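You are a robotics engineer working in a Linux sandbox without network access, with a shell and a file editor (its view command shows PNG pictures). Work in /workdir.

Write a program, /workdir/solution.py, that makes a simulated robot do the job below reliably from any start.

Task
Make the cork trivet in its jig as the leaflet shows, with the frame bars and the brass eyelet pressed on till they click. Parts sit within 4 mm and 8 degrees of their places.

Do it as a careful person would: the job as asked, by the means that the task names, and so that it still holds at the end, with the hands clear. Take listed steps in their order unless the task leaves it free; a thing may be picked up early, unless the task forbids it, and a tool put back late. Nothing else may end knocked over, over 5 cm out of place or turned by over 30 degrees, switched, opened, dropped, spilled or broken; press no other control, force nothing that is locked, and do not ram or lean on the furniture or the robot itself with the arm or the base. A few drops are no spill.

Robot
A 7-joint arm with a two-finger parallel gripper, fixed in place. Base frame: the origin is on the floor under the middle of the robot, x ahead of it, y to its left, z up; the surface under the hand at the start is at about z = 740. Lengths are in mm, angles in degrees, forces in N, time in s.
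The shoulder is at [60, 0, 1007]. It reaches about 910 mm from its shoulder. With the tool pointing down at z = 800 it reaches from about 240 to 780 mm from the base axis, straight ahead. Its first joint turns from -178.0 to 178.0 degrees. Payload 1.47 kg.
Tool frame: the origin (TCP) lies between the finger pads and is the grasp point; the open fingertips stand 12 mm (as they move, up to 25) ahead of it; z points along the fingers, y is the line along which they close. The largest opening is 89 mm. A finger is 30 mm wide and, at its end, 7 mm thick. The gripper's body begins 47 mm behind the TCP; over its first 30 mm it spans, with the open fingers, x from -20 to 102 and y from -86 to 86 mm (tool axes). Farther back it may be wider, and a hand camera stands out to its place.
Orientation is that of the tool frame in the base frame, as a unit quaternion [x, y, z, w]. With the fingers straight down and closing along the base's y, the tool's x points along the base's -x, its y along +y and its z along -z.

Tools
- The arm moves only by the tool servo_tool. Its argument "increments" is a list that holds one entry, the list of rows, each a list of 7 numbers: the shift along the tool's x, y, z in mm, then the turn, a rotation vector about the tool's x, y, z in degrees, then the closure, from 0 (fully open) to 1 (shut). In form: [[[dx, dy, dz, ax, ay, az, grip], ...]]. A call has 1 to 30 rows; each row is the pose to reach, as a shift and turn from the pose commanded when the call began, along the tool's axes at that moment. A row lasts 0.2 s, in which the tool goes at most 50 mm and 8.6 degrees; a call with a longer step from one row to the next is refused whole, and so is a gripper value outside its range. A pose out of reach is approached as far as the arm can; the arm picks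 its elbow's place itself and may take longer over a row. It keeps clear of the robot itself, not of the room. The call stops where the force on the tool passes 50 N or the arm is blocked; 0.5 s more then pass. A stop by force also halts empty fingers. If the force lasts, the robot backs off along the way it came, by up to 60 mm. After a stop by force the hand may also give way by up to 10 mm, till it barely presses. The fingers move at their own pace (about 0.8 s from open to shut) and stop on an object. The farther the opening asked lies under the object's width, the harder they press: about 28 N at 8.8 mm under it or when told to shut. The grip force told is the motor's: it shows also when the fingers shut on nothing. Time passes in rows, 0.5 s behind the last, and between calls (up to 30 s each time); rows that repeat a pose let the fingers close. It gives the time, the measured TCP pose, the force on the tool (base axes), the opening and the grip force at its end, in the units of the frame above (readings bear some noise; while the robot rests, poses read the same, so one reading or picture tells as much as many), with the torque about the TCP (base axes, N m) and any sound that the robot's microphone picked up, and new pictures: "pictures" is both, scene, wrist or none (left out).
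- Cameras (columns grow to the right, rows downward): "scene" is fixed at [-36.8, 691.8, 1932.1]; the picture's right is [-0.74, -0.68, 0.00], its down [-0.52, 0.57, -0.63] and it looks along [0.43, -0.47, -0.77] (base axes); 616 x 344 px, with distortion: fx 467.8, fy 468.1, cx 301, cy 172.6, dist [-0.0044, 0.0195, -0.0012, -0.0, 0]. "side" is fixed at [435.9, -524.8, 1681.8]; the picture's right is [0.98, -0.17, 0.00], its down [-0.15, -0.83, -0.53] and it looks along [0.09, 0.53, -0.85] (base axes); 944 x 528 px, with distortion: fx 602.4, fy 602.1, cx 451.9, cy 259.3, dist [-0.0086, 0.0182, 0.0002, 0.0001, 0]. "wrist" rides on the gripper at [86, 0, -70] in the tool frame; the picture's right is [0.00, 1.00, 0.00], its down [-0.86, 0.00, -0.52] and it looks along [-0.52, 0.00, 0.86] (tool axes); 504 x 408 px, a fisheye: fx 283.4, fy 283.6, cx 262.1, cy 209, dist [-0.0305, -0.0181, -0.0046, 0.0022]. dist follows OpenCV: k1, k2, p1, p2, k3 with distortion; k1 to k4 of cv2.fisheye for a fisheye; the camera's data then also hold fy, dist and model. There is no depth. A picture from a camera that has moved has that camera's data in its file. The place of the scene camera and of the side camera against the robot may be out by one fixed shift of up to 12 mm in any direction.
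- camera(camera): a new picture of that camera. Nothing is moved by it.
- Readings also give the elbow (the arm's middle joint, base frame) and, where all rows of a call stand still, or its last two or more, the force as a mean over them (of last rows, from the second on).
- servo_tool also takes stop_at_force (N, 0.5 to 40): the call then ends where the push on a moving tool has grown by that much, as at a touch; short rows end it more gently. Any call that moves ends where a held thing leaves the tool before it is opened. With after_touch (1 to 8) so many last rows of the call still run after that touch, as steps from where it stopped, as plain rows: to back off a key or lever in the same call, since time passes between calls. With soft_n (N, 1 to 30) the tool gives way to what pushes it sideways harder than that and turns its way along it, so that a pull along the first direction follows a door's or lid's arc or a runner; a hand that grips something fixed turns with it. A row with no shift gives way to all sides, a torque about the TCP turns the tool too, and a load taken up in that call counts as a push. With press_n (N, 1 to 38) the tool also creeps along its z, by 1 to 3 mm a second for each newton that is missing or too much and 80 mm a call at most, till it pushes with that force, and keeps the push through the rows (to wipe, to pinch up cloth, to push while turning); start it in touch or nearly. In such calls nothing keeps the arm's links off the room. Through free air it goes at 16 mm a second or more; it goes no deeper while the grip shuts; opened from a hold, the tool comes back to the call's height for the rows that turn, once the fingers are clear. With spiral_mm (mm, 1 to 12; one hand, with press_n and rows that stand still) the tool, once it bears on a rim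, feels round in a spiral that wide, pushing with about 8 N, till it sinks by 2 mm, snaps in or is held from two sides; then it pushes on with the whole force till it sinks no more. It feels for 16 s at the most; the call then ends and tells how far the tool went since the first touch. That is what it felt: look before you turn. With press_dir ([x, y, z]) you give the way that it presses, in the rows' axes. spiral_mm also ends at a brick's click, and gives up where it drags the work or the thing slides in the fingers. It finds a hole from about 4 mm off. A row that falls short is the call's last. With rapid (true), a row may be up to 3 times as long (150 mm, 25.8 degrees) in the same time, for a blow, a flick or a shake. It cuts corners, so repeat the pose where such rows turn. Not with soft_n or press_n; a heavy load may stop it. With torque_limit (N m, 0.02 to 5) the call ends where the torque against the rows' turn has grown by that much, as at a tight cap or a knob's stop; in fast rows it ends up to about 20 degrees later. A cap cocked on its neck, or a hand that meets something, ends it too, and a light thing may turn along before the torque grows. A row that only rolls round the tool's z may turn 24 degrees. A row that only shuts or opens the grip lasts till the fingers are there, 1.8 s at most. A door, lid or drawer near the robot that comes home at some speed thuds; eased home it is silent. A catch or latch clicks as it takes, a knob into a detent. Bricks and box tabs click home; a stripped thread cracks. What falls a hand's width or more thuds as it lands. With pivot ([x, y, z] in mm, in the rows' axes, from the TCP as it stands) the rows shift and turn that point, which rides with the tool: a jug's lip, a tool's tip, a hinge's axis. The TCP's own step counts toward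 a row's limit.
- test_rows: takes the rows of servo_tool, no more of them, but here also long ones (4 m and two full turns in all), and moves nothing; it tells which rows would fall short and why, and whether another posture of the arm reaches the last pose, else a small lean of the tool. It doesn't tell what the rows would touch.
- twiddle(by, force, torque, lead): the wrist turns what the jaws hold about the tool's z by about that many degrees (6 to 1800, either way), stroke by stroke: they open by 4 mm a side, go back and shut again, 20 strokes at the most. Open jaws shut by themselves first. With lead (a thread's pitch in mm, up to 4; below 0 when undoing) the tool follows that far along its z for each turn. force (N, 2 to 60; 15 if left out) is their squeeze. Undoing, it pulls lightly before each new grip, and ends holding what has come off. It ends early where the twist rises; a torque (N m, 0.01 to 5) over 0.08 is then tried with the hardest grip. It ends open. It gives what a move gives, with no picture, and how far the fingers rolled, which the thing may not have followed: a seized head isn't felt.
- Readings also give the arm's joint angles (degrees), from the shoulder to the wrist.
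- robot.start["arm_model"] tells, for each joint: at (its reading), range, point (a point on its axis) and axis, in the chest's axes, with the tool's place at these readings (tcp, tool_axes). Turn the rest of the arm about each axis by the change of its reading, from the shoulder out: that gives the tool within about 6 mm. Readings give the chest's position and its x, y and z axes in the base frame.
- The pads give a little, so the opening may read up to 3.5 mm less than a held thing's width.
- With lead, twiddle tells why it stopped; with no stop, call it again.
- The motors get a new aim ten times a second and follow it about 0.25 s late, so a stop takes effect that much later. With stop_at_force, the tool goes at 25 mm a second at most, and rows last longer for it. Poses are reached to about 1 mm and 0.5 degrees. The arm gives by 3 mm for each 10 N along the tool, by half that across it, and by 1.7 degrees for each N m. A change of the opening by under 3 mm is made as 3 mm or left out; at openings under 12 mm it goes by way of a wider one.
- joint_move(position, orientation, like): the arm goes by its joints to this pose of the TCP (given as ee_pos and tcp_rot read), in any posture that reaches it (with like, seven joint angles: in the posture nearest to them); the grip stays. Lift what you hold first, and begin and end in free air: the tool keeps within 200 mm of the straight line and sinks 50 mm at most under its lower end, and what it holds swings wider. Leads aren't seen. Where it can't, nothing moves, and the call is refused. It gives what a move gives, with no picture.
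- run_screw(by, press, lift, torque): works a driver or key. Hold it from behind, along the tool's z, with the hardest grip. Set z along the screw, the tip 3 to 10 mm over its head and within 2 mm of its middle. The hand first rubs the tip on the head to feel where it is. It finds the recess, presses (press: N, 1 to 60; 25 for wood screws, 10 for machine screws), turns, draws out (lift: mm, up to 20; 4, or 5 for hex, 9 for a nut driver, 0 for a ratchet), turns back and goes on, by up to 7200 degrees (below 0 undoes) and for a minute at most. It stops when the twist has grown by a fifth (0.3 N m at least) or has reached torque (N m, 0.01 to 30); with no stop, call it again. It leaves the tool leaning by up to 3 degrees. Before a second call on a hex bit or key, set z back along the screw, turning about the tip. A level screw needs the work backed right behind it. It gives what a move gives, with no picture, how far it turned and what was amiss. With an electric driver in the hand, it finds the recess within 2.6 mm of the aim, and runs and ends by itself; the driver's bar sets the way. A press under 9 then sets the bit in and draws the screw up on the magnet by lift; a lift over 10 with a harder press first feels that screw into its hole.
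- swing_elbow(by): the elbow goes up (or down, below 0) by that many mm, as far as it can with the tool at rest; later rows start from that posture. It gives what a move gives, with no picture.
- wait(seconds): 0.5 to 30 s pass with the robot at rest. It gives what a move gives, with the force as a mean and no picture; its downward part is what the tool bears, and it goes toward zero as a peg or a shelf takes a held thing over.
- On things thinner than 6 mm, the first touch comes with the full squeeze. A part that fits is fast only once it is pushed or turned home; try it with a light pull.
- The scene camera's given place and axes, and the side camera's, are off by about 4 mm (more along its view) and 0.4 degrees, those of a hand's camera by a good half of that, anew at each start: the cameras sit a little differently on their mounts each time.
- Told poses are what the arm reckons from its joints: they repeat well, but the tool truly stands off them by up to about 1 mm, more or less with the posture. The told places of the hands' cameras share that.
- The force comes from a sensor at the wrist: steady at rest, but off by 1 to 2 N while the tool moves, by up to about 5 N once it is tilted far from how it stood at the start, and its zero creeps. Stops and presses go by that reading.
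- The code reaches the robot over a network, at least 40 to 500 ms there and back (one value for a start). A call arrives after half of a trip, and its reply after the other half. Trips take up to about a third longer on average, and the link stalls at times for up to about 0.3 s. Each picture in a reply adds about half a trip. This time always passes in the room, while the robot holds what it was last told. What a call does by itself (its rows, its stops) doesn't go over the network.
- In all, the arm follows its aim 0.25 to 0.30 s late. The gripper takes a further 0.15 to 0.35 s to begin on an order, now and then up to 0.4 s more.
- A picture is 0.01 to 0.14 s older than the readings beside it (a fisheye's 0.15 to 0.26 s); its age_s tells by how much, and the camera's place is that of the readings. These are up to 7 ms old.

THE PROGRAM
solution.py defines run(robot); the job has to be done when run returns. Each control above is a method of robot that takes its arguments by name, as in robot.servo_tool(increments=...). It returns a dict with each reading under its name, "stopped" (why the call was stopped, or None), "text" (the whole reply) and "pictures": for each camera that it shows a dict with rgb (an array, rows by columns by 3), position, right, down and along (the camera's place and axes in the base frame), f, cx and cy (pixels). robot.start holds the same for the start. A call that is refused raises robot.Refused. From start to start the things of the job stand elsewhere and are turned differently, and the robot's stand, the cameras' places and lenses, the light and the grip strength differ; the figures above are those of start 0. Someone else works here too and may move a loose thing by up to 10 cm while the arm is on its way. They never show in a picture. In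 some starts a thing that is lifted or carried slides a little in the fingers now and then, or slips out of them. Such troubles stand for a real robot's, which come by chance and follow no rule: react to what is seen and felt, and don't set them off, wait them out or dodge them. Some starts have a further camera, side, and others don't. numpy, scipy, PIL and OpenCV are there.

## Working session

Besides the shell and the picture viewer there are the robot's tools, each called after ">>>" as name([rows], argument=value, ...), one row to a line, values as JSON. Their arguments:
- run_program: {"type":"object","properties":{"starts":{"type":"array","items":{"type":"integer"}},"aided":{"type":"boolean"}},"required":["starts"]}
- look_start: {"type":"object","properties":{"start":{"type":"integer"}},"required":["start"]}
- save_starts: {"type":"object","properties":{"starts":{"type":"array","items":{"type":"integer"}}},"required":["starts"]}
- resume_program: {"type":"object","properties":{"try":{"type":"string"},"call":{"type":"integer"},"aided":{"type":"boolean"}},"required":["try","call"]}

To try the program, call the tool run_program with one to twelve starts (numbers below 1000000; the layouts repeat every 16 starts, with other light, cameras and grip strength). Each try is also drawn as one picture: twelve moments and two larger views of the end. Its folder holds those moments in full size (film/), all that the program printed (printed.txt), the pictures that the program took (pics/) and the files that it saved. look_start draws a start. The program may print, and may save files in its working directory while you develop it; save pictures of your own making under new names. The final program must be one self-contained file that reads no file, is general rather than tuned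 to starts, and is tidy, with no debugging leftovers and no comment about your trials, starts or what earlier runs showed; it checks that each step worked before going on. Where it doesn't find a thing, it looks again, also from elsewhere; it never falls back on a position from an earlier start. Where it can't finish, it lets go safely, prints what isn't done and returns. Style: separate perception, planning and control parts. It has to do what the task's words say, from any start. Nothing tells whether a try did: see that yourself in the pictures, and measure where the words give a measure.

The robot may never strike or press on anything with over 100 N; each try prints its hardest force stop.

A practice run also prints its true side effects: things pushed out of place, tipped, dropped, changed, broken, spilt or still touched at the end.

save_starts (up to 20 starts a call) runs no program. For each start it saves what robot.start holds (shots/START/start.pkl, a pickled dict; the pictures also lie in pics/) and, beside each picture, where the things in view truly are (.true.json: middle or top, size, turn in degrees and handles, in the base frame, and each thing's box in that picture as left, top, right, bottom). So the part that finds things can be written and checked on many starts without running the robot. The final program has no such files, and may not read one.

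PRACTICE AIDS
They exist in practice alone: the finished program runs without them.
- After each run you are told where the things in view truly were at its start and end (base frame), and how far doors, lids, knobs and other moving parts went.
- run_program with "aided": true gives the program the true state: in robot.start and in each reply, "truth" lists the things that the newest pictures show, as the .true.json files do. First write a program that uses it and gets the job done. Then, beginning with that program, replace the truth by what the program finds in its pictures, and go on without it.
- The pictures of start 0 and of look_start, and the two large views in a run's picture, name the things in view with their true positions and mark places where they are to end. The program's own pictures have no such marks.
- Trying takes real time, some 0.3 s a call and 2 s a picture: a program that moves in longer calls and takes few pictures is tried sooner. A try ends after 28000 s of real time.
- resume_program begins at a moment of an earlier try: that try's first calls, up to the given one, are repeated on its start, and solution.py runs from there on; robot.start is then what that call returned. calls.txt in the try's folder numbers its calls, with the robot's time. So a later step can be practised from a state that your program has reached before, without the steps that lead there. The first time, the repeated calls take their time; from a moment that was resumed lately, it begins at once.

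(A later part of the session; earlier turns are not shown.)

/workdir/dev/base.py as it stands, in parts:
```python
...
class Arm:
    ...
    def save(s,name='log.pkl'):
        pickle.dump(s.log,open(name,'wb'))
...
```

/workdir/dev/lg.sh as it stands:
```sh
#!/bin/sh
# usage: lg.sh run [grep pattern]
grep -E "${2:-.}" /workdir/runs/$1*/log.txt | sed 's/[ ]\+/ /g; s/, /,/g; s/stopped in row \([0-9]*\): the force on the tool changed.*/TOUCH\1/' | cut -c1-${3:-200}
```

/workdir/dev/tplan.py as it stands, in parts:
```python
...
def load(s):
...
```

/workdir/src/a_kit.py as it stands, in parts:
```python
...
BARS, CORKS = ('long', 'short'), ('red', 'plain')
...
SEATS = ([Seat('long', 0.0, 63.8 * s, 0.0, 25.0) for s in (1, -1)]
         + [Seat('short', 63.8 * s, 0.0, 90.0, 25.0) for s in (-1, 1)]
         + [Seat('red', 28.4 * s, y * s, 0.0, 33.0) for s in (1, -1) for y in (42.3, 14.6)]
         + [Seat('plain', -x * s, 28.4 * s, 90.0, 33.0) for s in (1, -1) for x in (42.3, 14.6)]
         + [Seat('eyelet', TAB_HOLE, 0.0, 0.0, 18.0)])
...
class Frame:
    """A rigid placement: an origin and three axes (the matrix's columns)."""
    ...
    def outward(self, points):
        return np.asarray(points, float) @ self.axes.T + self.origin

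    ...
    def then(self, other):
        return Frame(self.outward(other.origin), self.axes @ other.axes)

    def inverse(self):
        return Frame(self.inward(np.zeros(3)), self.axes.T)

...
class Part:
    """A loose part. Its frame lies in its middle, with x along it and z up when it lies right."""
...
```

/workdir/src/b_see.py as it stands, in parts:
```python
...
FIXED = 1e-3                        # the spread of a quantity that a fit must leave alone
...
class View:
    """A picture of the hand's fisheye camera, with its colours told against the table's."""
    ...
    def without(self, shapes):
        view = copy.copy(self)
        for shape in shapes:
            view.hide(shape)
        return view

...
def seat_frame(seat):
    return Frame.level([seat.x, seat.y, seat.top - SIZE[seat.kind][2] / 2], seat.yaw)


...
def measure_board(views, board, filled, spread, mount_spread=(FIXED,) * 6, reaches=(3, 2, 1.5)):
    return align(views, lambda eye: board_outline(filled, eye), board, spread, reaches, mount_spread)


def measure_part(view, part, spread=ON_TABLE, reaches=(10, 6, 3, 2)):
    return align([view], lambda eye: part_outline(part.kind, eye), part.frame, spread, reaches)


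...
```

>>> run_program(starts=[32,33,35,36,37,38,39,40])

```text
start 32: the program ran to its end; ended at 522 s after 218 calls; force stops 0; side effects: none; picture: runs/010_start32/film.png
truly, at the start (base frame, mm): red stained cork middle [508.0, -202.0, 752.0], turned -104.0 degrees; red stained cork middle [621.0, -288.0, 752.0], turned -99.0 degrees; red stained cork middle [674.0, -277.0, 752.0], turned -89.0 degrees; red stained cork middle [758.0, -127.0, 752.0], turned -115.0 degrees; plain cork middle [435.0, -281.0, 752.0], turned -96.0 degrees; plain cork middle [632.0, -194.0, 752.0], turned -89.0 degrees; plain cork middle [692.0, -188.0, 752.0], turned -60.0 degrees; plain cork middle [724.0, -311.0, 752.0], turned -81.0 degrees; long frame bar middle [413.0, 38.0, 748.0], turned -87.0 degrees; short frame bar middle [398.0, 281.0, 748.0], turned -23.0 degrees; long frame bar middle [620.0, 247.0, 748.0], turned 148.0 degrees; short frame bar middle [713.0, 432.0, 748.0], turned -108.0 degrees; brass eyelet middle [717.0, 152.0, 748.0], turned 49.0 degrees; trivet board middle [640.0, -10.0, 751.0], turned -88.0 degrees
truly, at the end (base frame, mm): red stained cork middle [654.0, -9.0, 761.0], turned -88.0 degrees; red stained cork middle [624.0, 46.0, 761.0], turned -88.0 degrees; red stained cork middle [595.0, 45.0, 761.0], turned -89.0 degrees; red stained cork middle [682.0, -9.0, 761.0], turned 92.0 degrees; plain cork middle [611.0, -25.0, 761.0], turned -178.0 degrees; plain cork middle [665.0, 62.0, 761.0], turned 2.0 degrees; plain cork middle [665.0, 34.0, 761.0], turned 2.0 degrees; plain cork middle [610.0, 3.0, 761.0], turned -179.0 degrees; long frame bar middle [702.0, 20.0, 757.0], turned 92.0 degrees; short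 frame bar middle [636.0, 82.0, 757.0], turned -88.0 degrees; long frame bar middle [574.0, 17.0, 757.0], turned 92.0 degrees; short frame bar middle [640.0, -46.0, 757.0], turned -88.0 degrees; brass eyelet middle [641.0, -87.0, 750.0], turned 22.0 degrees; trivet board middle [639.0, -10.0, 751.0], turned -88.0 degrees
SETBACK Seat(kind='plain', x=42.3, y=-28.4, yaw=90.0, top=33.0) the plain cork is not where it was seen

start 33: the program ran to its end; ended at 79 s after 24 calls; force stops 0; side effects: none; picture: runs/010_start33/film.png
truly, at the start (base frame, mm): red stained cork middle [493.0, -215.0, 752.0], turned -130.0 degrees; red stained cork middle [596.0, -436.0, 752.0], turned -109.0 degrees; red stained cork middle [661.0, -464.0, 752.0], turned -95.0 degrees; red stained cork middle [749.0, -300.0, 752.0], turned -111.0 degrees; plain cork middle [395.0, -343.0, 752.0], turned -108.0 degrees; plain cork middle [596.0, -357.0, 752.0], turned -59.0 degrees; plain cork middle [593.0, -280.0, 752.0], turned -106.0 degrees; plain cork middle [714.0, -481.0, 752.0], turned -111.0 degrees; long frame bar middle [423.0, -32.0, 748.0], turned -138.0 degrees; short frame bar middle [727.0, 240.0, 748.0], turned -42.0 degrees; long frame bar middle [680.0, 56.0, 748.0], turned -23.0 degrees; short frame bar middle [629.0, 279.0, 748.0], turned 142.0 degrees; brass eyelet middle [607.0, 192.0, 748.0], turned 164.0 degrees
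truly, at the end (base frame, mm): red stained cork middle [493.0, -215.0, 752.0], turned -130.0 degrees; red stained cork middle [596.0, -436.0, 752.0], turned -109.0 degrees; red stained cork middle [661.0, -464.0, 752.0], turned -95.0 degrees; red stained cork middle [749.0, -300.0, 752.0], turned -111.0 degrees; plain cork middle [395.0, -343.0, 752.0], turned -108.0 degrees; plain cork middle [596.0, -357.0, 752.0], turned -59.0 degrees; plain cork middle [593.0, -280.0, 752.0], turned -106.0 degrees; plain cork middle [714.0, -481.0, 752.0], turned -111.0 degrees; long frame bar middle [423.0, -32.0, 748.0], turned -138.0 degrees; short frame bar middle [727.0, 240.0, 748.0], turned -42.0 degrees; long frame bar middle [684.0, 60.0, 748.0], turned -28.0 degrees; short frame bar middle [629.0, 279.0, 748.0], turned 142.0 degrees; brass eyelet middle [607.0, 192.0, 748.0], turned 164.0 degrees; trivet board middle [655.0, -141.0, 751.0], turned -98.0 degrees; trivet leaflet middle [922.0, -225.0, 873.0], turned -92.0 degrees
SETBACK Seat(kind='long', x=0.0, y=63.8, yaw=0.0, top=25.0) a move was cut short

start 35: the program ran to its end; ended at 440 s after 179 calls; force stops 0; side effects: none; picture: runs/010_start35/film.png
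truly, at the start (base frame, mm): red stained cork middle [485.0, -29.0, 752.0], turned -57.0 degrees; red stained cork middle [651.0, -208.0, 752.0], turned -62.0 degrees; red stained cork middle [716.0, -193.0, 752.0], turned -89.0 degrees; red stained cork middle [808.0, -44.0, 752.0], turned -112.0 degrees; plain cork middle [550.0, -248.0, 752.0], turned -56.0 degrees; plain cork middle [636.0, -123.0, 752.0], turned -102.0 degrees; plain cork middle [700.0, -86.0, 752.0], turned -73.0 degrees; plain cork middle [887.0, -51.0, 752.0], turned -80.0 degrees; long frame bar middle [410.0, 131.0, 748.0], turned -45.0 degrees; short frame bar middle [576.0, 456.0, 748.0], turned 105.0 degrees; long frame bar middle [657.0, 277.0, 748.0], turned -129.0 degrees; short frame bar middle [771.0, 173.0, 748.0], turned -162.0 degrees; brass eyelet middle [553.0, 220.0, 748.0], turned 125.0 degrees
truly, at the end (base frame, mm): red stained cork middle [696.0, 88.0, 761.0], turned -86.0 degrees; red stained cork middle [608.0, 138.0, 761.0], turned -86.0 degrees; red stained cork middle [669.0, 86.0, 761.0], turned -86.0 degrees; red stained cork middle [636.0, 141.0, 761.0], turned -86.0 degrees; plain cork middle [627.0, 69.0, 761.0], turned 4.0 degrees; plain cork middle [681.0, 130.0, 761.0], turned 5.0 degrees; plain cork middle [677.0, 158.0, 761.0], turned 4.0 degrees; plain cork middle [887.0, -51.0, 752.0], turned -80.0 degrees; long frame bar middle [588.0, 109.0, 757.0], turned 94.0 degrees; short frame bar middle [647.0, 177.0, 757.0], turned 94.0 degrees; long frame bar middle [716.0, 118.0, 757.0], turned -86.0 degrees; short frame bar middle [657.0, 50.0, 757.0], turned 94.0 degrees; brass eyelet middle [553.0, 220.0, 748.0], turned 125.0 degrees; trivet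 board middle [654.0, 85.0, 751.0], turned -86.0 degrees; trivet leaflet middle [922.0, 231.0, 873.0], turned -90.0 degrees
SETBACK Seat(kind='plain', x=14.6, y=-28.4, yaw=90.0, top=33.0) no plain cork lies where it can be taken

start 36: the program ran to its end; ended at 477 s after 209 calls; force stops 0; side effects: none; picture: runs/010_start36/film.png
truly, at the start (base frame, mm): red stained cork middle [421.0, -236.0, 752.0], turned -88.0 degrees; red stained cork middle [456.0, -397.0, 752.0], turned -85.0 degrees; red stained cork middle [579.0, -415.0, 752.0], turned -131.0 degrees; red stained cork middle [750.0, -315.0, 752.0], turned -82.0 degrees; plain cork middle [475.0, -295.0, 752.0], turned -109.0 degrees; plain cork middle [565.0, -341.0, 752.0], turned -93.0 degrees; plain cork middle [650.0, -321.0, 752.0], turned -102.0 degrees; plain cork middle [781.0, -454.0, 752.0], turned -142.0 degrees; long frame bar middle [772.0, 155.0, 748.0], turned -100.0 degrees; short frame bar middle [665.0, -22.0, 748.0], turned -108.0 degrees; long frame bar middle [513.0, -155.0, 748.0], turned -107.0 degrees; short frame bar middle [517.0, 125.0, 748.0], turned 0.0 degrees; brass eyelet middle [545.0, -46.0, 748.0], turned 176.0 degrees
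truly, at the end (base frame, mm): red stained cork middle [707.0, -174.0, 761.0], turned -102.0 degrees; red stained cork middle [635.0, -100.0, 761.0], turned -102.0 degrees; red stained cork middle [680.0, -166.0, 761.0], turned -102.0 degrees; red stained cork middle [663.0, -106.0, 761.0], turned -102.0 degrees; plain cork middle [635.0, -172.0, 761.0], turned 168.0 degrees; plain cork middle [701.0, -128.0, 761.0], turned -12.0 degrees; plain cork middle [706.0, -100.0, 761.0], turned -12.0 degrees; plain cork middle [639.0, -145.0, 761.0], turned 168.0 degrees; long frame bar middle [609.0, -123.0, 757.0], turned 78.0 degrees; short frame bar middle [685.0, -74.0, 757.0], turned -102.0 degrees; long frame bar middle [734.0, -150.0, 757.0], turned -102.0 degrees; short frame bar middle [658.0, -199.0, 757.0], turned -102.0 degrees; brass eyelet middle [650.0, -239.0, 750.0], turned 152.0 degrees; trivet board middle [665.0, -164.0, 751.0], turned -102.0 degrees

start 37: the program ran to its end; ended at 590 s after 223 calls; force stops 0; side effects: none; picture: runs/010_start37/film.png
truly, at the start (base frame, mm): red stained cork middle [498.0, -122.0, 752.0], turned -95.0 degrees; red stained cork middle [501.0, -297.0, 752.0], turned -99.0 degrees; red stained cork middle [635.0, -312.0, 752.0], turned -84.0 degrees; red stained cork middle [742.0, -211.0, 752.0], turned -100.0 degrees; plain cork middle [446.0, -204.0, 752.0], turned -81.0 degrees; plain cork middle [567.0, -156.0, 752.0], turned -95.0 degrees; plain cork middle [693.0, -232.0, 752.0], turned -93.0 degrees; plain cork middle [761.0, -304.0, 752.0], turned -100.0 degrees; long frame bar middle [749.0, 338.0, 748.0], turned -143.0 degrees; short frame bar middle [422.0, 155.0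, 748.0], turned 7.0 degrees; long frame bar middle [628.0, 175.0, 748.0], turned -32.0 degrees; short frame bar middle [539.0, 371.0, 748.0], turned 72.0 degrees; brass eyelet middle [604.0, 303.0, 748.0], turned 76.0 degrees; trivet board middle [641.0, -11.0, 751.0], turned -89.0 degrees
truly, at the end (base frame, mm): red stained cork middle [684.0, -8.0, 761.0], turned -89.0 degrees; red stained cork middle [597.0, 46.0, 761.0], turned -88.0 degrees; red stained cork middle [655.0, -9.0, 761.0], turned -89.0 degrees; red stained cork middle [625.0, 48.0, 761.0], turned -89.0 degrees; plain cork middle [613.0, -24.0, 761.0], turned -178.0 degrees; plain cork middle [668.0, 62.0, 761.0], turned 2.0 degrees; plain cork middle [668.0, 34.0, 761.0], turned 1.0 degrees; plain cork middle [613.0, 3.0, 761.0], turned -179.0 degrees; long frame bar middle [576.0, 17.0, 757.0], turned -89.0 degrees; short frame bar middle [639.0, 82.0, 757.0], turned -88.0 degrees; long frame bar middle [704.0, 20.0, 757.0], turned 91.0 degrees; short frame bar middle [641.0, -46.0, 757.0], turned 91.0 degrees; brass eyelet middle [642.0, -87.0, 750.0], turned 29.0 degrees; trivet board middle [641.0, -10.0, 751.0], turned -89.0 degrees
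SETBACK Seat(kind='red', x=28.4, y=42.3, yaw=0.0, top=33.0) the red cork is not between the fingers

start 38: the program ran to its end; ended at 100 s after 39 calls; force stops 0; side effects: none; picture: runs/010_start38/film.png
truly, at the start (base frame, mm): red stained cork middle [535.0, -25.0, 752.0], turned -58.0 degrees; red stained cork middle [688.0, -171.0, 752.0], turned -54.0 degrees; red stained cork middle [759.0, -145.0, 752.0], turned -99.0 degrees; red stained cork middle [802.0, 32.0, 752.0], turned -79.0 degrees; plain cork middle [592.0, -156.0, 752.0], turned -53.0 degrees; plain cork middle [596.0, -42.0, 752.0], turned -83.0 degrees; plain cork middle [724.0, -46.0, 752.0], turned -66.0 degrees; plain cork middle [854.0, -103.0, 752.0], turned -74.0 degrees; long frame bar middle [523.0, 296.0, 748.0], turned 83.0 degrees; short frame bar middle [382.0, 457.0, 748.0], turned -21.0 degrees; long frame bar middle [766.0, 156.0, 748.0], turned -79.0 degrees; short frame bar middle [688.0, 401.0, 748.0], turned 24.0 degrees; brass eyelet middle [654.0, 334.0, 748.0], turned 101.0 degrees; trivet board middle [659.0, 125.0, 751.0], turned -77.0 degrees
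truly, at the end (base frame, mm): red stained cork middle [535.0, -25.0, 752.0], turned -58.0 degrees; red stained cork middle [688.0, -171.0, 752.0], turned -54.0 degrees; red stained cork middle [759.0, -145.0, 752.0], turned -99.0 degrees; red stained cork middle [802.0, 32.0, 752.0], turned -79.0 degrees; plain cork middle [592.0, -156.0, 752.0], turned -53.0 degrees; plain cork middle [596.0, -42.0, 752.0], turned -83.0 degrees; plain cork middle [724.0, -46.0, 752.0], turned -66.0 degrees; plain cork middle [854.0, -103.0, 752.0], turned -74.0 degrees; long frame bar middle [714.0, 168.0, 757.0], turned 103.0 degrees; short frame bar middle [382.0, 457.0, 748.0], turned -21.0 degrees; long frame bar middle [766.0, 156.0, 748.0], turned -79.0 degrees; short frame bar middle [688.0, 401.0, 748.0], turned 24.0 degrees; brass eyelet middle [654.0, 334.0, 748.0], turned 101.0 degrees; trivet board middle [659.0, 125.0, 751.0], turned -77.0 degrees; trivet leaflet middle [946.0, 157.0, 873.0], turned -72.0 degrees
SETBACK Seat(kind='long', x=0.0, y=-63.8, yaw=0.0, top=25.0) no long bar lies where it can be taken

start 39: the program ran to its end; ended at 466 s after 173 calls; force stops 0; side effects: none; picture: runs/010_start39/film.png
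truly, at the start (base frame, mm): red stained cork middle [459.0, -238.0, 752.0], turned -83.0 degrees; red stained cork middle [543.0, -357.0, 752.0], turned -91.0 degrees; red stained cork middle [621.0, -345.0, 752.0], turned -74.0 degrees; red stained cork middle [702.0, -274.0, 752.0], turned -100.0 degrees; plain cork middle [488.0, -327.0, 752.0], turned -94.0 degrees; plain cork middle [579.0, -254.0, 752.0], turned -72.0 degrees; plain cork middle [647.0, -232.0, 752.0], turned -84.0 degrees; plain cork middle [687.0, -357.0, 752.0], turned -93.0 degrees; long frame bar middle [449.0, 96.0, 748.0], turned 84.0 degrees; short frame bar middle [749.0, 191.0, 748.0], turned 81.0 degrees; long frame bar middle [792.0, 380.0, 748.0], turned -166.0 degrees; short frame bar middle [612.0, 95.0, 748.0], turned -87.0 degrees; brass eyelet middle [695.0, 142.0, 748.0], turned -64.0 degrees; trivet board middle [623.0, -53.0, 751.0], turned -96.0 degrees
truly, at the end (base frame, mm): red stained cork middle [638.0, -57.0, 761.0], turned -95.0 degrees; red stained cork middle [616.0, 4.0, 761.0], turned -97.0 degrees; red stained cork middle [588.0, 8.0, 761.0], turned -96.0 degrees; red stained cork middle [666.0, -59.0, 761.0], turned 85.0 degrees; plain cork middle [595.0, -66.0, 761.0], turned 174.0 degrees; plain cork middle [655.0, -14.0, 761.0], turned -6.0 degrees; plain cork middle [661.0, 13.0, 761.0], turned -6.0 degrees; plain cork middle [665.0, -259.0, 752.0], turned -11.0 degrees; long frame bar middle [691.0, -32.0, 757.0], turned 84.0 degrees; short frame bar middle [621.0, -89.0, 757.0], turned 84.0 degrees; long frame bar middle [563.0, -19.0, 757.0], turned -96.0 degrees; short frame bar middle [633.0, 38.0, 757.0], turned -95.0 degrees; brass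 eyelet middle [695.0, 142.0, 748.0], turned -64.0 degrees; trivet leaflet middle [864.0, -176.0, 873.0], turned -95.0 degrees; trivet board middle [624.0, -54.0, 751.0], turned -96.0 degrees
SETBACK Seat(kind='plain', x=14.6, y=-28.4, yaw=90.0, top=33.0) a move was cut short

start 40: the program ran to its end; ended at 535 s after 220 calls; force stops 0; side effects: none; picture: runs/010_start40/film.png
truly, at the start (base frame, mm): red stained cork middle [467.0, -275.0, 752.0], turned -110.0 degrees; red stained cork middle [556.0, -342.0, 752.0], turned -104.0 degrees; red stained cork middle [681.0, -442.0, 752.0], turned -75.0 degrees; red stained cork middle [742.0, -299.0, 752.0], turned -103.0 degrees; plain cork middle [534.0, -436.0, 752.0], turned -92.0 degrees; plain cork middle [525.0, -246.0, 752.0], turned -105.0 degrees; plain cork middle [689.0, -288.0, 752.0], turned -83.0 degrees; plain cork middle [745.0, -455.0, 752.0], turned -79.0 degrees; long frame bar middle [474.0, -81.0, 748.0], turned 18.0 degrees; short frame bar middle [517.0, 27.0, 748.0], turned -12.0 degrees; long frame bar middle [676.0, 139.0, 748.0], turned -6.0 degrees; short frame bar middle [728.0, 217.0, 748.0], turned -103.0 degrees; brass eyelet middle [685.0, 78.0, 748.0], turned 73.0 degrees
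truly, at the end (base frame, mm): red stained cork middle [690.0, -135.0, 761.0], turned -92.0 degrees; red stained cork middle [661.0, -135.0, 761.0], turned -92.0 degrees; red stained cork middle [635.0, -76.0, 761.0], turned -92.0 degrees; red stained cork middle [607.0, -77.0, 761.0], turned -92.0 degrees; plain cork middle [620.0, -147.0, 761.0], turned 178.0 degrees; plain cork middle [678.0, -64.0, 761.0], turned 178.0 degrees; plain cork middle [675.0, -92.0, 761.0], turned 178.0 degrees; plain cork middle [618.0, -119.0, 761.0], turned 178.0 degrees; long frame bar middle [712.0, -108.0, 757.0], turned -92.0 degrees; short frame bar middle [650.0, -42.0, 757.0], turned -92.0 degrees; long frame bar middle [584.0, -104.0, 757.0], turned -92.0 degrees; short frame bar middle [646.0, -170.0, 757.0], turned -92.0 degrees; brass eyelet middle [645.0, -211.0, 750.0], turned 55.0 degrees; trivet board middle [647.0, -134.0, 751.0], turned -92.0 degrees
```

```bash
cd /workdir; ls runs; for d in runs/010_*; do echo $d; grep -B3 -A1 -E '!!!|Error' $d/log.txt | sed 's/[ ]\+/ /g; s/, /,/g' | cut -c1-220; done
```

```text
002_start13
003_start2
004_start2
005_start2
006_start16
006_start19
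006_start20
006_start22
006_start24
006_start25
006_start28
006_start29
007_start2
008_start2
009_start2
010_start32
010_start33
010_start35
010_start36
010_start37
010_start38
010_start39
010_start40
runs/010_start32
162 t 389.3 feel_down<touch_height<make_fast [666.7,35.3,796.7] [91.9,0.1,0.1] F [-0.5,0.3,1.8] g 0.0 J [17,-13,51,-81] stopped in row 10: the force on the tool changed by as much as was asked; the commanded pose now lie
163 t 393.8 travel<look_from<look_closely [435.8,-279.3,825.4] [-1.8,0.1,-0.1] F [-0.1,0.2,0.5] g 67.7 J [-6,2,40,-36] PIC 
 FIT measure_part<look_closely plain d [2.06,-0.78,0.0] [0.0,0.0,-24.59] sup 0.05 at [436.6,-277.1,752.1] 63.4 
 !!! SETBACK the plain cork is not where it was seen
164 t 397.1 travel<look_from<look_down [524.4,-314.0,1050.1] [-33.9,30.9,0.1] F [0.4,0.3,0.1] g 88.3 J [-5,0,33,0] PIC 
runs/010_start33
 21 t 73.4 feel_down<pick<take [680.0,55.1,771.2] [-23.4,0.1,0.1] F [0.2,0.2,0.0] g 36.5 J [-10,9,49,23] 
 22 t 75.2 shut<pick<take [680.1,55.2,772.7] [-23.4,0.1,0.1] F [0.0,0.1,0.2] g 18.0 J [-10,9,49,23] 
 23 t 76.9 travel<look_from<line_up [684.5,37.3,817.6] [-30.9,0.0,-0.1] F [-0.1,-0.2,-0.1] g 0.0 J [-12,9,55,29] PIC stopped in row 5: the held thing left the tool; the commanded pose is now the measured one
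 !!! SETBACK a move was cut short
 24 t 78.3 [684.6,37.2,817.7] [-30.9,0.1,-0.1] F [0.1,0.3,-0.1] g 0.0 J [-12,9,55,29] PIC 
runs/010_start35
176 t 432.4 touch_height<make_fast<fill [626.5,69.4,812.8] [94.3,-0.1,0.2] F [0.0,0.1,0.5] g 56.0 J [15,-10,48,-80] 
177 t 434.4 shut<touch_height<make_fast [626.6,69.4,812.7] [94.3,-0.1,0.2] F [0.1,0.3,0.5] g 0.0 J [15,-10,48,-80] 
178 t 437.4 feel_down<touch_height<make_fast [627.0,69.3,797.0] [94.3,-0.1,0.2] F [-0.3,0.0,0.6] g 0.0 J [14,-11,46,-80] stopped in row 10: the force on the tool changed by as much as was asked; the commanded pose now li
 !!! SETBACK no plain cork lies where it can be taken
179 t 439.4 [627.1,68.5,830.4] [94.3,-0.1,0.2] F [0.0,0.1,-0.1] g 0.0 J [15,-10,50,-81] PIC 
runs/010_start36
runs/010_start37
101 t 249.2 travel<pick<take [498.1,-121.1,808.3] [-5.6,0.1,0.1] F [0.0,0.0,0.0] g 67.1 J [15,-5,37,-6] 
102 t 252.8 feel_down<pick<take [498.7,-121.1,776.8] [-5.5,0.1,0.1] F [-0.3,-0.5,-0.2] g 67.1 J [14,-7,32,-5] 
103 t 255.1 shut<pick<take [498.8,-121.5,776.9] [-5.6,0.1,0.1] F [0.4,-0.1,0.0] g 0.0 J [14,-7,32,-5] 
 !!! SETBACK the red cork is not between the fingers
104 t 259.5 travel<look_from<look_down [524.9,-314.0,1049.1] [-33.7,30.7,-0.3] F [0.1,0.1,-0.1] g 88.9 J [5,0,33,-1] PIC 
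runs/010_start38
 36 t 94.1 press<make_fast<fill [717.1,168.3,792.1] [103.1,-0.1,-0.5] F [-3.9,-0.5,12.4] g 0.0 J [18,-17,61,-81] 
 37 t 95.2 press<make_fast<fill [717.1,168.3,792.0] [103.1,-0.1,-0.5] F [-5.7,-1.2,15.2] g 0.0 J [18,-17,61,-81] 
 38 t 96.2 press<make_fast<fill [716.9,168.1,791.2] [103.1,0.0,-0.6] F [-6.3,-1.4,18.1] g 0.0 J [18,-17,61,-81] snap 
 !!! SETBACK no long bar lies where it can be taken
 39 t 99.6 [714.2,167.8,832.0] [103.1,-0.2,0.0] F [0.2,0.7,0.1] g 0.0 J [19,-16,66,-81] PIC 
runs/010_start39
170 t 457.2 feel_down<pick<take [686.5,-357.9,777.9] [176.8,0.1,0.1] F [0.5,-0.3,-0.5] g 67.6 J [-23,23,76,148] 
171 t 459.7 shut<pick<take [686.5,-357.6,777.9] [176.6,0.1,0.0] F [0.5,0.2,-0.7] g 48.7 J [-23,23,76,148] 
172 t 464.1 travel<look_from<line_up [653.9,-239.3,824.1] [-84.7,0.0,0.2] F [0.6,0.2,-0.5] g 29.3 J [-10,8,57,58] stopped in row 18: the held thing left the tool; the commanded pose is now the measured one
 !!! SETBACK a move was cut short
173 t 465.5 [653.9,-239.3,823.1] [-84.7,0.0,0.2] F [0.6,0.1,-0.6] g 0.0 J [-10,8,57,58] PIC 
runs/010_start40
```

```bash
cd /workdir; dev/lg.sh 010_start35 'PARTS' 600;  dev/lg.sh 010_start32 'PARTS' 600;  dev/lg.sh 010_start37 'PARTS|look_closely red' 600; dev/lg.sh 010_start32 'rub|long d|short d|eyelet d' | grep -v look_closely; grep -c rub runs/010*/log.txt; python3 - <<'E'
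import pickle,numpy as np,cv2
from PIL import Image
ims=[]
for s,n in ((32,163),(33,23),(39,173),(37,100)):
    LOG,F,st=pickle.load(open(f'/workdir/runs/010_start{s}/log.pkl','rb'))
    ims.append((255*([r for k,t,r in LOG if k==n][0]['pictures']['wrist']['rgb']/255)**.65).astype(np.uint8))
Image.fromarray(np.hstack(ims)).save('/workdir/v.png')
E
```

```text
 PARTS [('long',657,277,52),('long',411,129,136),('short',771,173,108),('short',577,455,16),('plain',887,-51,92),('plain',701,-85,104),('red',809,-43,68),('plain',549,-247,124),('plain',635,-123,80),('red',717,-193,88),('red',483,-29,124),('red',651,-207,116),('eyelet',553,221,45)]
 PARTS [('long',414,39,92),('long',618,249,148),('short',712,433,164),('short',398,283,68),('plain',726,-309,100),('plain',692,-187,120),('plain',436,-279,88),('red',758,-127,68),('plain',632,-193,88),('red',676,-275,92),('red',622,-285,88),('red',508,-201,76),('eyelet',718,155,0)]
 PARTS [('plain',726,-309,100),('plain',522,-285,32),('eyelet',718,155,0)]
 PARTS [('long',750,340,40),('long',630,176,148),('short',424,156,96),('short',538,372,164),('plain',764,-302,88),('plain',696,-232,88),('red',744,-210,88),('plain',446,-204,92),('plain',568,-154,88),('red',636,-312,92),('red',502,-296,88),('red',500,-122,84),('eyelet',604,304,45)]
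 FIT measure_part<look_closely red d [0.3,1.26,0.0] [0.0,0.0,0.54] sup 1.0 at [498.7,-121.3,750.9] 84.5 
 PARTS [('plain',764,-301,80),('plain',696,-231,88),('red',744,-209,80),('plain',448,-203,100),('plain',568,-155,88),('red',524,-49,88),('red',636,-311,92),('red',502,-295,84),('eyelet',604,305,45)]
 FIT measure_part<look_closely red d [-1.15,1.25,0.0] [0.0,0.0,-3.92] sup 1.0 at [522.4,-50.2,750.9] 84.1 
 FIT measure_part<look_closely red d [-0.32,0.22,0.0] [0.0,0.0,4.16] sup 0.96 at [635.5,-311.4,750.9] 96.2 
 FIT measure_part<look_closely red d [-1.36,-0.33,0.0] [0.0,0.0,-3.06] sup 1.0 at [501.9,-296.5,750.9] 80.9 
 FIT measure_part<look_closely red d [-1.3,1.18,0.0] [0.0,0.0,0.26] sup 0.98 at [742.3,-210.2,750.9] 80.3 
 FIT measure_part<measure_held long d [-0.43,-0.06,0.18] [-0.0,-0.18,-0.11] sup 0.84 at [701.4,21.7,793.4] -87.8 
 FIT measure_part<measure_held long d [-0.0,0.12,0.28] [-0.0,0.14,-0.38] sup 0.84 at [574.6,17.8,793.5] 91.9 
 FIT measure_part<measure_held short d [0.31,-0.22,0.04] [-0.0,-0.08,-0.12] sup 0.79 at [635.5,82.6,793.0] 2.1 
 FIT measure_part<measure_held short d [0.26,0.03,0.02] [-0.0,-0.03,-0.15] sup 0.72 at [640.6,-44.3,792.8] -177.7 
 FIT measure_part<measure_held eyelet d [0.09,0.16,-0.0] [0.0,0.0,0.0] sup 0.6 at [642.7,-84.5,793.3] -28.1 
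runs/010_start32/log.txt:0
runs/010_start33/log.txt:0
runs/010_start35/log.txt:0
runs/010_start36/log.txt:0
runs/010_start37/log.txt:7
runs/010_start38/log.txt:2
runs/010_start39/log.txt:4
runs/010_start40/log.txt:1
```

View /workdir/v.png

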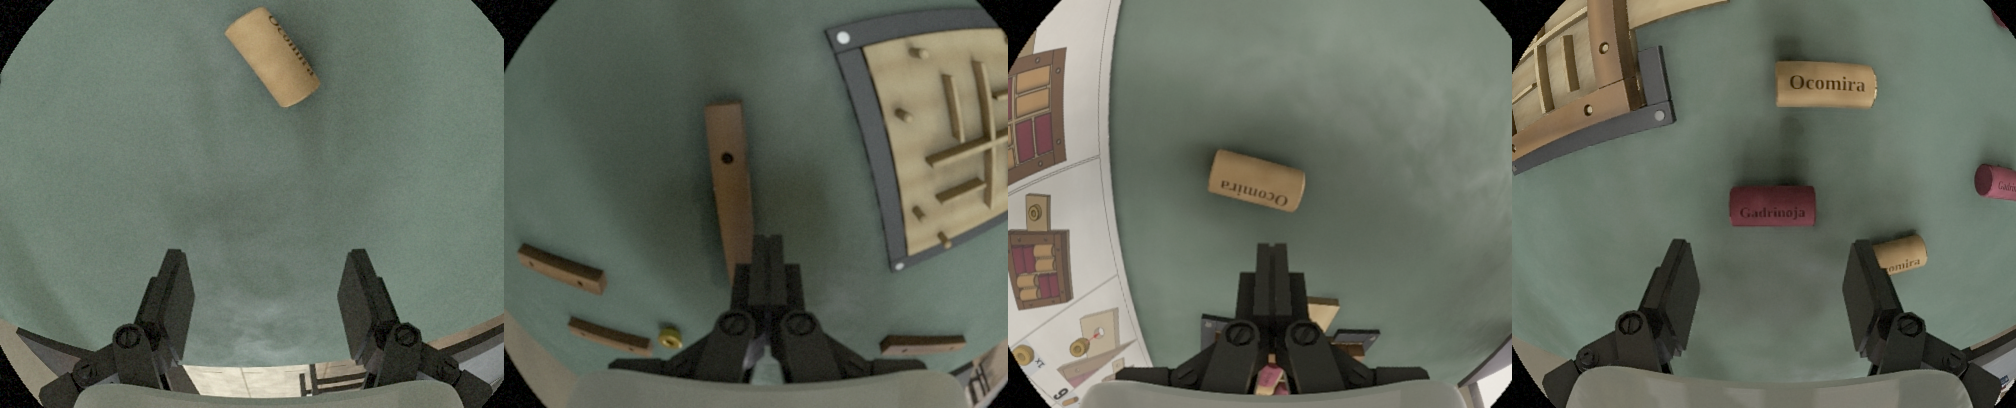

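```bash
cd /workdir; for s in 37 38 39 40; do echo == $s; grep -B4 -A1 rub runs/010_start$s/log.txt | sed 's/[ ]\+/ /g; s/, /,/g; s/stopped in row \([0-9]*\): the force on the tool changed.*/TOUCH\1/; s/ t [0-9.]* / /; s/ t[0-9.]* / /; s/ J \[.*\]//; s/<insert<fill//' | cut -c1-150; done; for s in 37 38 39 40; do dev/lg.sh 010_start$s 'calibrate'|grep -E 'FIT|feel'; done
```

```text
== 37
 FIT measure_part<measure_held long d [0.31,-0.12,0.4] [0.0,-0.01,0.12] sup 0.87 at [704.5,20.1,792.1] -88.7 
 FIT measure_board<line_up d [-0.19,0.19,0.0] [0.0,0.0,0.03] sup 0.96 at [640.7,18.9,738.9] -88.6 
 24 insert<fill [704.6,21.2,797.8] [91.1,0.1,-0.1] F [-0.1,-0.2,-0.2] g 17.9 
 25 feel_down [705.5,20.9,793.3] [91.1,0.1,-0.1] F [-0.2,-0.1,-0.2] g 17.9 TOUCH7
 26 rub_to [704.9,21.6,791.3] [91.1,0.1,-0.1] F [0.2,-0.6,-0.1] g 17.9 
 27 feel_down [704.8,21.6,785.5] [91.1,0.1,-0.1] F [-0.2,-2.5,0.5] g 17.9 
--
 FIT measure_part<measure_held short d [-0.14,-0.0,0.21] [0.0,0.01,0.04] sup 0.76 at [640.6,83.3,791.5] 1.5 
 FIT measure_board<line_up d [-0.4,-0.46,0.0] [0.0,0.0,0.27] sup 0.89 at [641.2,19.6,738.9] -88.6 
 63 insert<fill [639.4,83.1,800.4] [1.5,-0.0,0.0] F [-0.3,-0.1,-0.3] g 17.9 
 64 feel_down [640.8,83.4,795.3] [1.4,0.1,-0.0] F [-0.3,-0.3,0.9] g 17.9 TOUCH7
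 65 rub_to [641.3,83.5,794.8] [1.5,0.6,-0.0] F [-2.5,-0.3,4.8] g 17.9 
 66 feel_down [642.1,83.8,794.9] [1.5,0.2,-0.3] F [-0.9,-0.1,1.1] g 17.9 TOUCH4
 67 rub_to [640.0,83.7,794.9] [1.5,0.5,-0.1] F [0.4,0.1,4.0] g 17.9 
 68 feel_down [638.7,83.0,794.7] [1.5,0.3,-0.1] F [-0.5,0.3,1.3] g 17.9 TOUCH4
 69 rub_to [640.4,82.9,794.7] [1.6,0.3,-0.2] F [-2.1,0.2,4.3] g 17.9 
 70 feel_down [640.3,82.8,795.0] [1.5,-0.0,-0.2] F [0.3,0.4,0.8] g 17.9 TOUCH4
 71 rub_to [640.2,83.1,794.7] [1.4,0.3,-0.2] F [0.0,-1.5,3.9] g 17.9 
 72 feel_down [640.4,84.3,794.8] [1.4,0.1,-0.3] F [0.0,-0.4,0.5] g 17.9 TOUCH4
 73 rub_to [642.1,84.7,794.7] [1.5,0.3,-0.2] F [-1.8,-0.7,5.2] g 17.9 
 74 feel_down [642.3,84.9,794.8] [1.5,0.1,-0.2] F [-0.7,-0.1,0.8] g 17.9 TOUCH4
 75 rub_to [636.9,83.4,791.6] [1.4,-0.2,-0.1] F [0.1,-0.4,-0.7] g 17.9 
 76 feel_down [637.1,83.6,785.3] [1.4,-0.1,0.0] F [-0.3,-0.6,0.0] g 17.9 
== 38
 FIT measure_part<measure_held long d [-0.07,0.07,0.03] [0.0,-0.78,0.26] sup 0.93 at [714.9,165.7,794.7] 103.1 
 FIT measure_board<line_up d [-1.28,1.29,0.0] [0.0,0.0,0.12] sup 0.91 at [654.4,153.3,741.8] -76.7 
 24 insert<fill [716.4,167.9,800.4] [102.8,-0.5,0.2] F [-0.1,0.1,-0.7] g 18.0 
 25 feel_down [717.2,167.6,797.2] [103.0,-0.2,0.3] F [-0.9,0.1,0.1] g 18.0 TOUCH6
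 26 rub_to [716.5,168.3,797.1] [103.1,-0.8,-0.2] F [-0.7,-0.5,3.0] g 18.0 
 27 feel_down [716.4,168.1,796.9] [103.2,-0.6,-0.2] F [-0.5,-0.8,0.8] g 18.0 TOUCH4
 28 rub_to [716.5,168.1,796.1] [103.0,-0.8,-0.1] F [-2.2,0.2,3.4] g 18.0 
 29 feel_down [716.6,167.1,788.3] [103.1,-0.8,-0.1] F [-0.3,0.3,-0.5] g 18.0 
== 39
 FIT measure_part<measure_held long d [0.37,-0.26,0.92] [0.0,-0.27,-0.09] sup 0.88 at [563.4,-19.9,794.9] 84.4 
 FIT measure_board<line_up d [-0.12,1.29,0.0] [0.0,0.0,-0.34] sup 0.89 at [627.1,-26.1,739.9] -95.9 
 46 insert<fill [564.0,-20.0,799.3] [84.4,-0.3,-0.0] F [0.4,0.3,-0.1] g 18.0 
 47 feel_down [563.8,-19.9,795.1] [84.5,-0.3,0.1] F [0.0,0.5,0.0] g 18.0 TOUCH6
 48 rub_to [564.2,-19.5,795.3] [84.5,-0.2,0.1] F [-2.7,-1.1,5.0] g 18.0 
 49 feel_down [563.9,-19.1,795.4] [84.5,-0.3,-0.0] F [-0.1,0.1,0.5] g 18.0 TOUCH4
 50 rub_to [563.8,-20.1,795.1] [84.5,-0.2,0.1] F [-2.0,2.2,4.1] g 18.0 
 51 feel_down [563.9,-20.1,795.2] [84.5,-0.2,-0.0] F [0.1,0.5,0.2] g 18.0 TOUCH4
 52 rub_to [564.2,-20.1,795.2] [84.5,-0.3,0.3] F [-5.6,-0.1,7.6] g 18.0 
 53 feel_down [564.6,-20.2,795.4] [84.5,-0.3,0.7] F [-2.9,0.3,2.9] g 18.0 TOUCH4
 54 rub_to [562.3,-19.8,792.2] [84.4,-0.2,-0.0] F [0.8,0.1,0.0] g 18.0 
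 55 feel_down [562.8,-19.7,785.6] [84.4,-0.2,-0.0] F [0.3,0.3,-0.3] g 18.0 
== 40
 FIT measure_part<measure_held long d [0.33,-0.46,-0.89] [0.0,-0.74,-0.09] sup 0.86 at [711.9,-109.0,792.2] -91.6 
 FIT measure_board<line_up d [0.06,0.78,0.0] [0.0,0.0,-0.25] sup 0.94 at [649.6,-107.1,740.0] -92.0 
 24 insert<fill [714.3,-109.6,801.0] [-91.9,-0.4,0.1] F [0.3,0.1,-0.2] g 17.8 
 25 feel_down [713.7,-109.9,797.1] [-91.9,-0.6,-0.1] F [0.1,0.2,0.0] g 17.8 TOUCH6
 26 rub_to [714.2,-110.7,796.4] [-91.9,-0.9,-0.3] F [-2.9,1.2,3.6] g 17.8 
 27 feel_down [713.7,-110.7,786.8] [-91.8,-0.6,-0.2] F [-0.8,0.4,0.3] g 17.8 
 FIT measure_board<calibrate d [-0.78,-2.54,0.0] [0.0,0.0,1.32] sup 0.97 at [640.5,18.7,740.0] -88.7 [-0.71,2.35,-1.27,-0.06,0.01,-0.1]
 18 t 61.8 feel_down<touch_height<calibrate [643.3,-70.1,772.2] [-0.1,0.1,0.1] F [-0.3,0.1,0.5] g 0.0 J [13,-11,45,0] TOUCH11
 FIT measure_board<calibrate d [-0.0,0.0,0.0] [0.0,0.0,0.0] sup 0.97 at [640.5,18.7,738.9] -88.7 [-0.01,-0.54,0.9,0.0,0.0,-0.0]
 FIT measure_board<calibrate d [4.31,1.13,0.0] [0.0,0.0,1.14] sup 0.95 at [653.4,151.8,740.0] -76.9 [-1.81,-2.86,3.93,0.03,0.0,-0.19]
 18 t 55.3 feel_down<touch_height<calibrate [673.7,65.5,775.1] [11.9,0.1,-0.2] F [0.0,0.5,0.2] g 0.0 J [2,-2,48,-4] TOUCH10
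 FIT measure_board<calibrate d [0.0,0.0,0.0] [0.0,0.0,0.0] sup 0.95 at [653.4,151.8,741.8] -76.9 [-0.02,0.93,-1.58,-0.01,0.0,-0.0]
 FIT measure_board<calibrate d [-3.49,2.39,0.0] [0.0,0.0,0.21] sup 0.98 at [625.8,-25.1,740.0] -95.8 [-2.53,-1.92,-0.69,0.11,-0.05,-0.14]
 18 t 61.6 feel_down<touch_height<calibrate [617.2,-113.4,773.2] [-6.1,-0.1,-0.1] F [0.1,0.3,0.9] g 0.0 J [3,-3,42,-4] TOUCH10
 FIT measure_board<calibrate d [-0.0,0.0,0.0] [0.0,0.0,0.0] sup 0.98 at [625.8,-25.1,739.9] -95.8 [-0.0,-0.04,0.05,-0.0,0.0,-0.0]
 FIT measure_board<calibrate d [5.99,-1.33,0.0] [0.0,0.0,-1.8] sup 0.98 at [648.9,-107.0,740.0] -91.8 [1.0,0.34,5.28,0.04,-0.2,-0.13]
 18 t 60.0 feel_down<touch_height<calibrate [646.4,-195.8,773.3] [0.0,-0.0,0.0] F [-0.2,-0.2,0.6] g 0.0 J [-12,11,49,-25] TOUCH11
 FIT measure_board<calibrate d [-0.01,-0.01,0.0] [0.0,0.0,0.07] sup 0.99 at [648.8,-107.0,740.0] -91.7 [-0.12,-0.17,-0.1,-0.04,0.04,-0.03]
```

```bash
cd /workdir; cat > dev/acc.py <<'E'
import pickle,glob,sys
exec(''.join(open(f'src/{n}.py').read() for n in ('a_kit','b_see','c_plan')))
def tool(r): return Frame(np.array(r['ee_pos']),Rotation.from_quat(r['tcp_rot']).as_matrix())
def cases(pat):
    for f in sorted(glob.glob(f'runs/{pat}/log.pkl')):
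        LOG,FITS,st=pickle.load(open(f,'rb')); R={n:(t,r) for n,t,r in LOG}; k=0
        for i,h in enumerate(FITS):
            if 'measure_held' not in h['who']: continue
            b=FITS[i+1]; n=h['n']; m=n
            while m in R and not R[m][0].startswith('open_to'): m+=1
            if m not in R: continue
            seat=SEATS[k]; k+=1
            if seat.kind in CORKS: continue
            r=R[n][1]; v=View(r['pictures']['wrist'],tool(r),r['finger_gap'],np.zeros(6)); v.camera=Frame(*h['cam'])
            yield f[9:16],n,seat,SEATS[:k-1],v,Frame(*h['start']),Frame(*b['start']),tool(R[m-1][1]),R[m-1][1]['force'],m-n-3
if __name__=='__main__':
  E=[]
  for name,n,seat,filled,v,p0,b0,end,F,rubs in cases('01[0-9]_*'):
    row=[]
    for ps,bs in (((3,1.5,.5,FIXED,.5,2),(1.5,1.5,FIXED,FIXED,FIXED,1)),((3,1.5,.5,FIXED,.5,2),(1.5,1.5,1.5,FIXED,FIXED,1)),((3,1.5,.5,FIXED,.5,2),(1.5,1.5,1.5,.4,.4,1)),((3,1.5,FIXED,FIXED,FIXED,2),(1.5,1.5,FIXED,FIXED,FIXED,1)),(None,None)):
        if ps is None: p,b=p0,b0
        else:
            if seat.kind=='eyelet': ps=(2,2,FIXED,FIXED,FIXED,FIXED)
            p=measure_part(v,Part(seat.kind,p0),ps,(5,3,2)).frame
            b=measure_board([v.without([Part(seat.kind,p).box])],b0,filled,bs).frame
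        rel=b.inverse().then(p); lev=b0.then(rel)
        held=v.tool.inverse().then(lev)
        bottom=end.then(held).outward([0,0,-4])
        e=end.axes.T@(bottom-b0.then(seat_frame(seat)).origin); row+=[e[0],e[1]]
    E.append(row); print(name,n,seat.kind[:5],rubs,np.round(row,1).reshape(-1,2).tolist(),F[:2])
  print(np.sqrt(np.mean(np.square(E),0)).round(2),np.mean(E,0).round(2))
E
python3 dev/acc.py | sed 's/, /,/g'
```

```text
start32 27 long 0 [[0.5,-0.1],[0.5,-0.0],[0.5,0.0],[0.4,-0.1],[0.7,-0.4]] [0.2,0.0]
start32 45 long 0 [[0.5,0.6],[0.5,0.8],[0.8,0.6],[0.2,0.6],[0.6,0.5]] [-0.3,-0.1]
start32 60 short 0 [[0.3,0.1],[0.2,0.2],[0.1,0.0],[0.3,0.1],[0.4,0.1]] [0.0,0.4]
start32 84 short 0 [[0.0,-0.1],[-0.0,-0.1],[0.1,-0.4],[-0.1,-0.1],[0.5,-0.2]] [-0.2,0.2]
start32 204 eyele 0 [[-0.8,0.8],[-1.0,0.6],[-1.0,0.6],[-0.8,0.8],[-0.8,0.4]] [-0.3,-0.4]
start35 23 long 0 [[-0.1,-0.1],[0.3,0.3],[0.2,0.3],[-0.3,-0.2],[-0.4,0.4]] [-0.1,-0.1]
start35 43 long 0 [[0.2,-0.4],[0.2,-0.3],[0.1,-0.3],[-0.1,-0.4],[-0.4,-1.5]] [0.4,-0.1]
start35 58 short 0 [[0.2,0.5],[0.2,0.5],[0.1,0.4],[0.0,0.4],[-0.3,-0.1]] [0.3,-0.2]
start35 81 short 0 [[-0.1,0.4],[-0.2,0.4],[-0.1,0.3],[-0.2,0.5],[0.3,-0.0]] [0.2,0.2]
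start36 23 long 0 [[0.1,-0.1],[-0.0,0.5],[-0.1,0.5],[-0.1,-0.1],[-0.0,-0.8]] [-0.4,-0.1]
start36 46 long 0 [[0.2,-0.2],[0.2,-0.1],[0.3,-0.1],[0.0,-0.2],[-0.8,-1.0]] [-0.6,0.2]
start36 59 short 0 [[-0.0,-0.1],[-0.3,0.5],[-0.4,0.3],[-0.0,-0.1],[-0.2,0.2]] [-0.2,-0.1]
start36 73 short 0 [[-0.2,-0.5],[-0.3,-0.6],[-0.3,-0.7],[-0.2,-0.5],[0.6,-1.0]] [-0.6,0.3]
start36 195 eyele 0 [[-0.5,1.1],[-0.8,1.0],[-0.9,1.0],[-0.5,1.1],[0.3,0.0]] [-0.5,0.3]
start37 23 long 2 [[0.8,0.3],[0.9,0.4],[1.0,0.4],[0.7,0.3],[1.4,0.6]] [-0.2,-2.5]
start37 49 long 0 [[0.1,-0.3],[0.0,0.1],[0.1,0.2],[0.3,-0.3],[0.7,0.6]] [-0.4,-0.4]
start37 62 short 12 [[-2.5,-0.3],[-2.5,-0.3],[-2.6,-0.4],[-2.7,-0.3],[-3.1,-0.7]] [-0.3,-0.6]
start37 90 short 0 [[0.3,0.5],[0.2,0.4],[0.3,0.2],[0.4,0.5],[-0.2,0.3]] [-0.2,-1.5]
start37 210 eyele 0 [[-0.1,0.6],[-0.4,0.5],[-0.3,0.4],[-0.1,0.6],[-0.7,0.1]] [0.1,0.0]
start38 23 long 4 [[-1.0,0.0],[0.3,1.1],[0.4,1.1],[-1.3,0.1],[0.6,1.3]] [-0.3,0.3]
start39 23 long 0 [[0.2,-0.1],[-0.0,-0.3],[-0.1,-0.4],[-0.5,-0.1],[-1.0,-0.4]] [0.2,0.7]
start39 45 long 8 [[-0.1,-0.4],[-0.1,-0.1],[-0.0,0.0],[-0.7,-0.4],[0.1,0.5]] [0.3,0.3]
start39 66 short 0 [[0.4,0.1],[0.4,0.1],[0.3,0.1],[0.3,0.1],[-0.4,-0.3]] [0.4,0.2]
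start39 80 short 0 [[-0.1,0.1],[-0.2,0.0],[-0.1,-0.3],[-0.2,0.1],[0.2,-0.0]] [0.5,0.3]
start40 23 long 2 [[1.0,0.1],[1.2,-0.4],[1.5,-0.6],[1.0,0.1],[1.0,-1.0]] [-0.8,0.4]
start40 42 long 0 [[0.2,0.1],[0.1,-0.5],[0.3,-0.9],[0.1,0.0],[0.7,1.0]] [-0.1,0.3]
start40 57 short 0 [[0.1,-0.7],[-0.0,-0.3],[-0.0,-0.3],[-0.1,-0.7],[0.5,-0.3]] [0.0,0.0]
start40 73 short 0 [[-0.8,-0.2],[-1.0,-0.3],[-0.9,-0.4],[-1.0,-0.2],[-1.2,-1.1]] [-0.1,0.1]
start40 205 eyele 0 [[0.2,-0.1],[0.0,-0.2],[0.1,-0.3],[0.2,-0.1],[0.6,-0.2]] [-0.5,0.6]
[0.64 0.4  0.66 0.45 0.71 0.47 0.7  0.4  0.85 0.66] [-0.03  0.05 -0.06  0.13 -0.03  0.04 -0.18  0.05 -0.02 -0.1 ]
```

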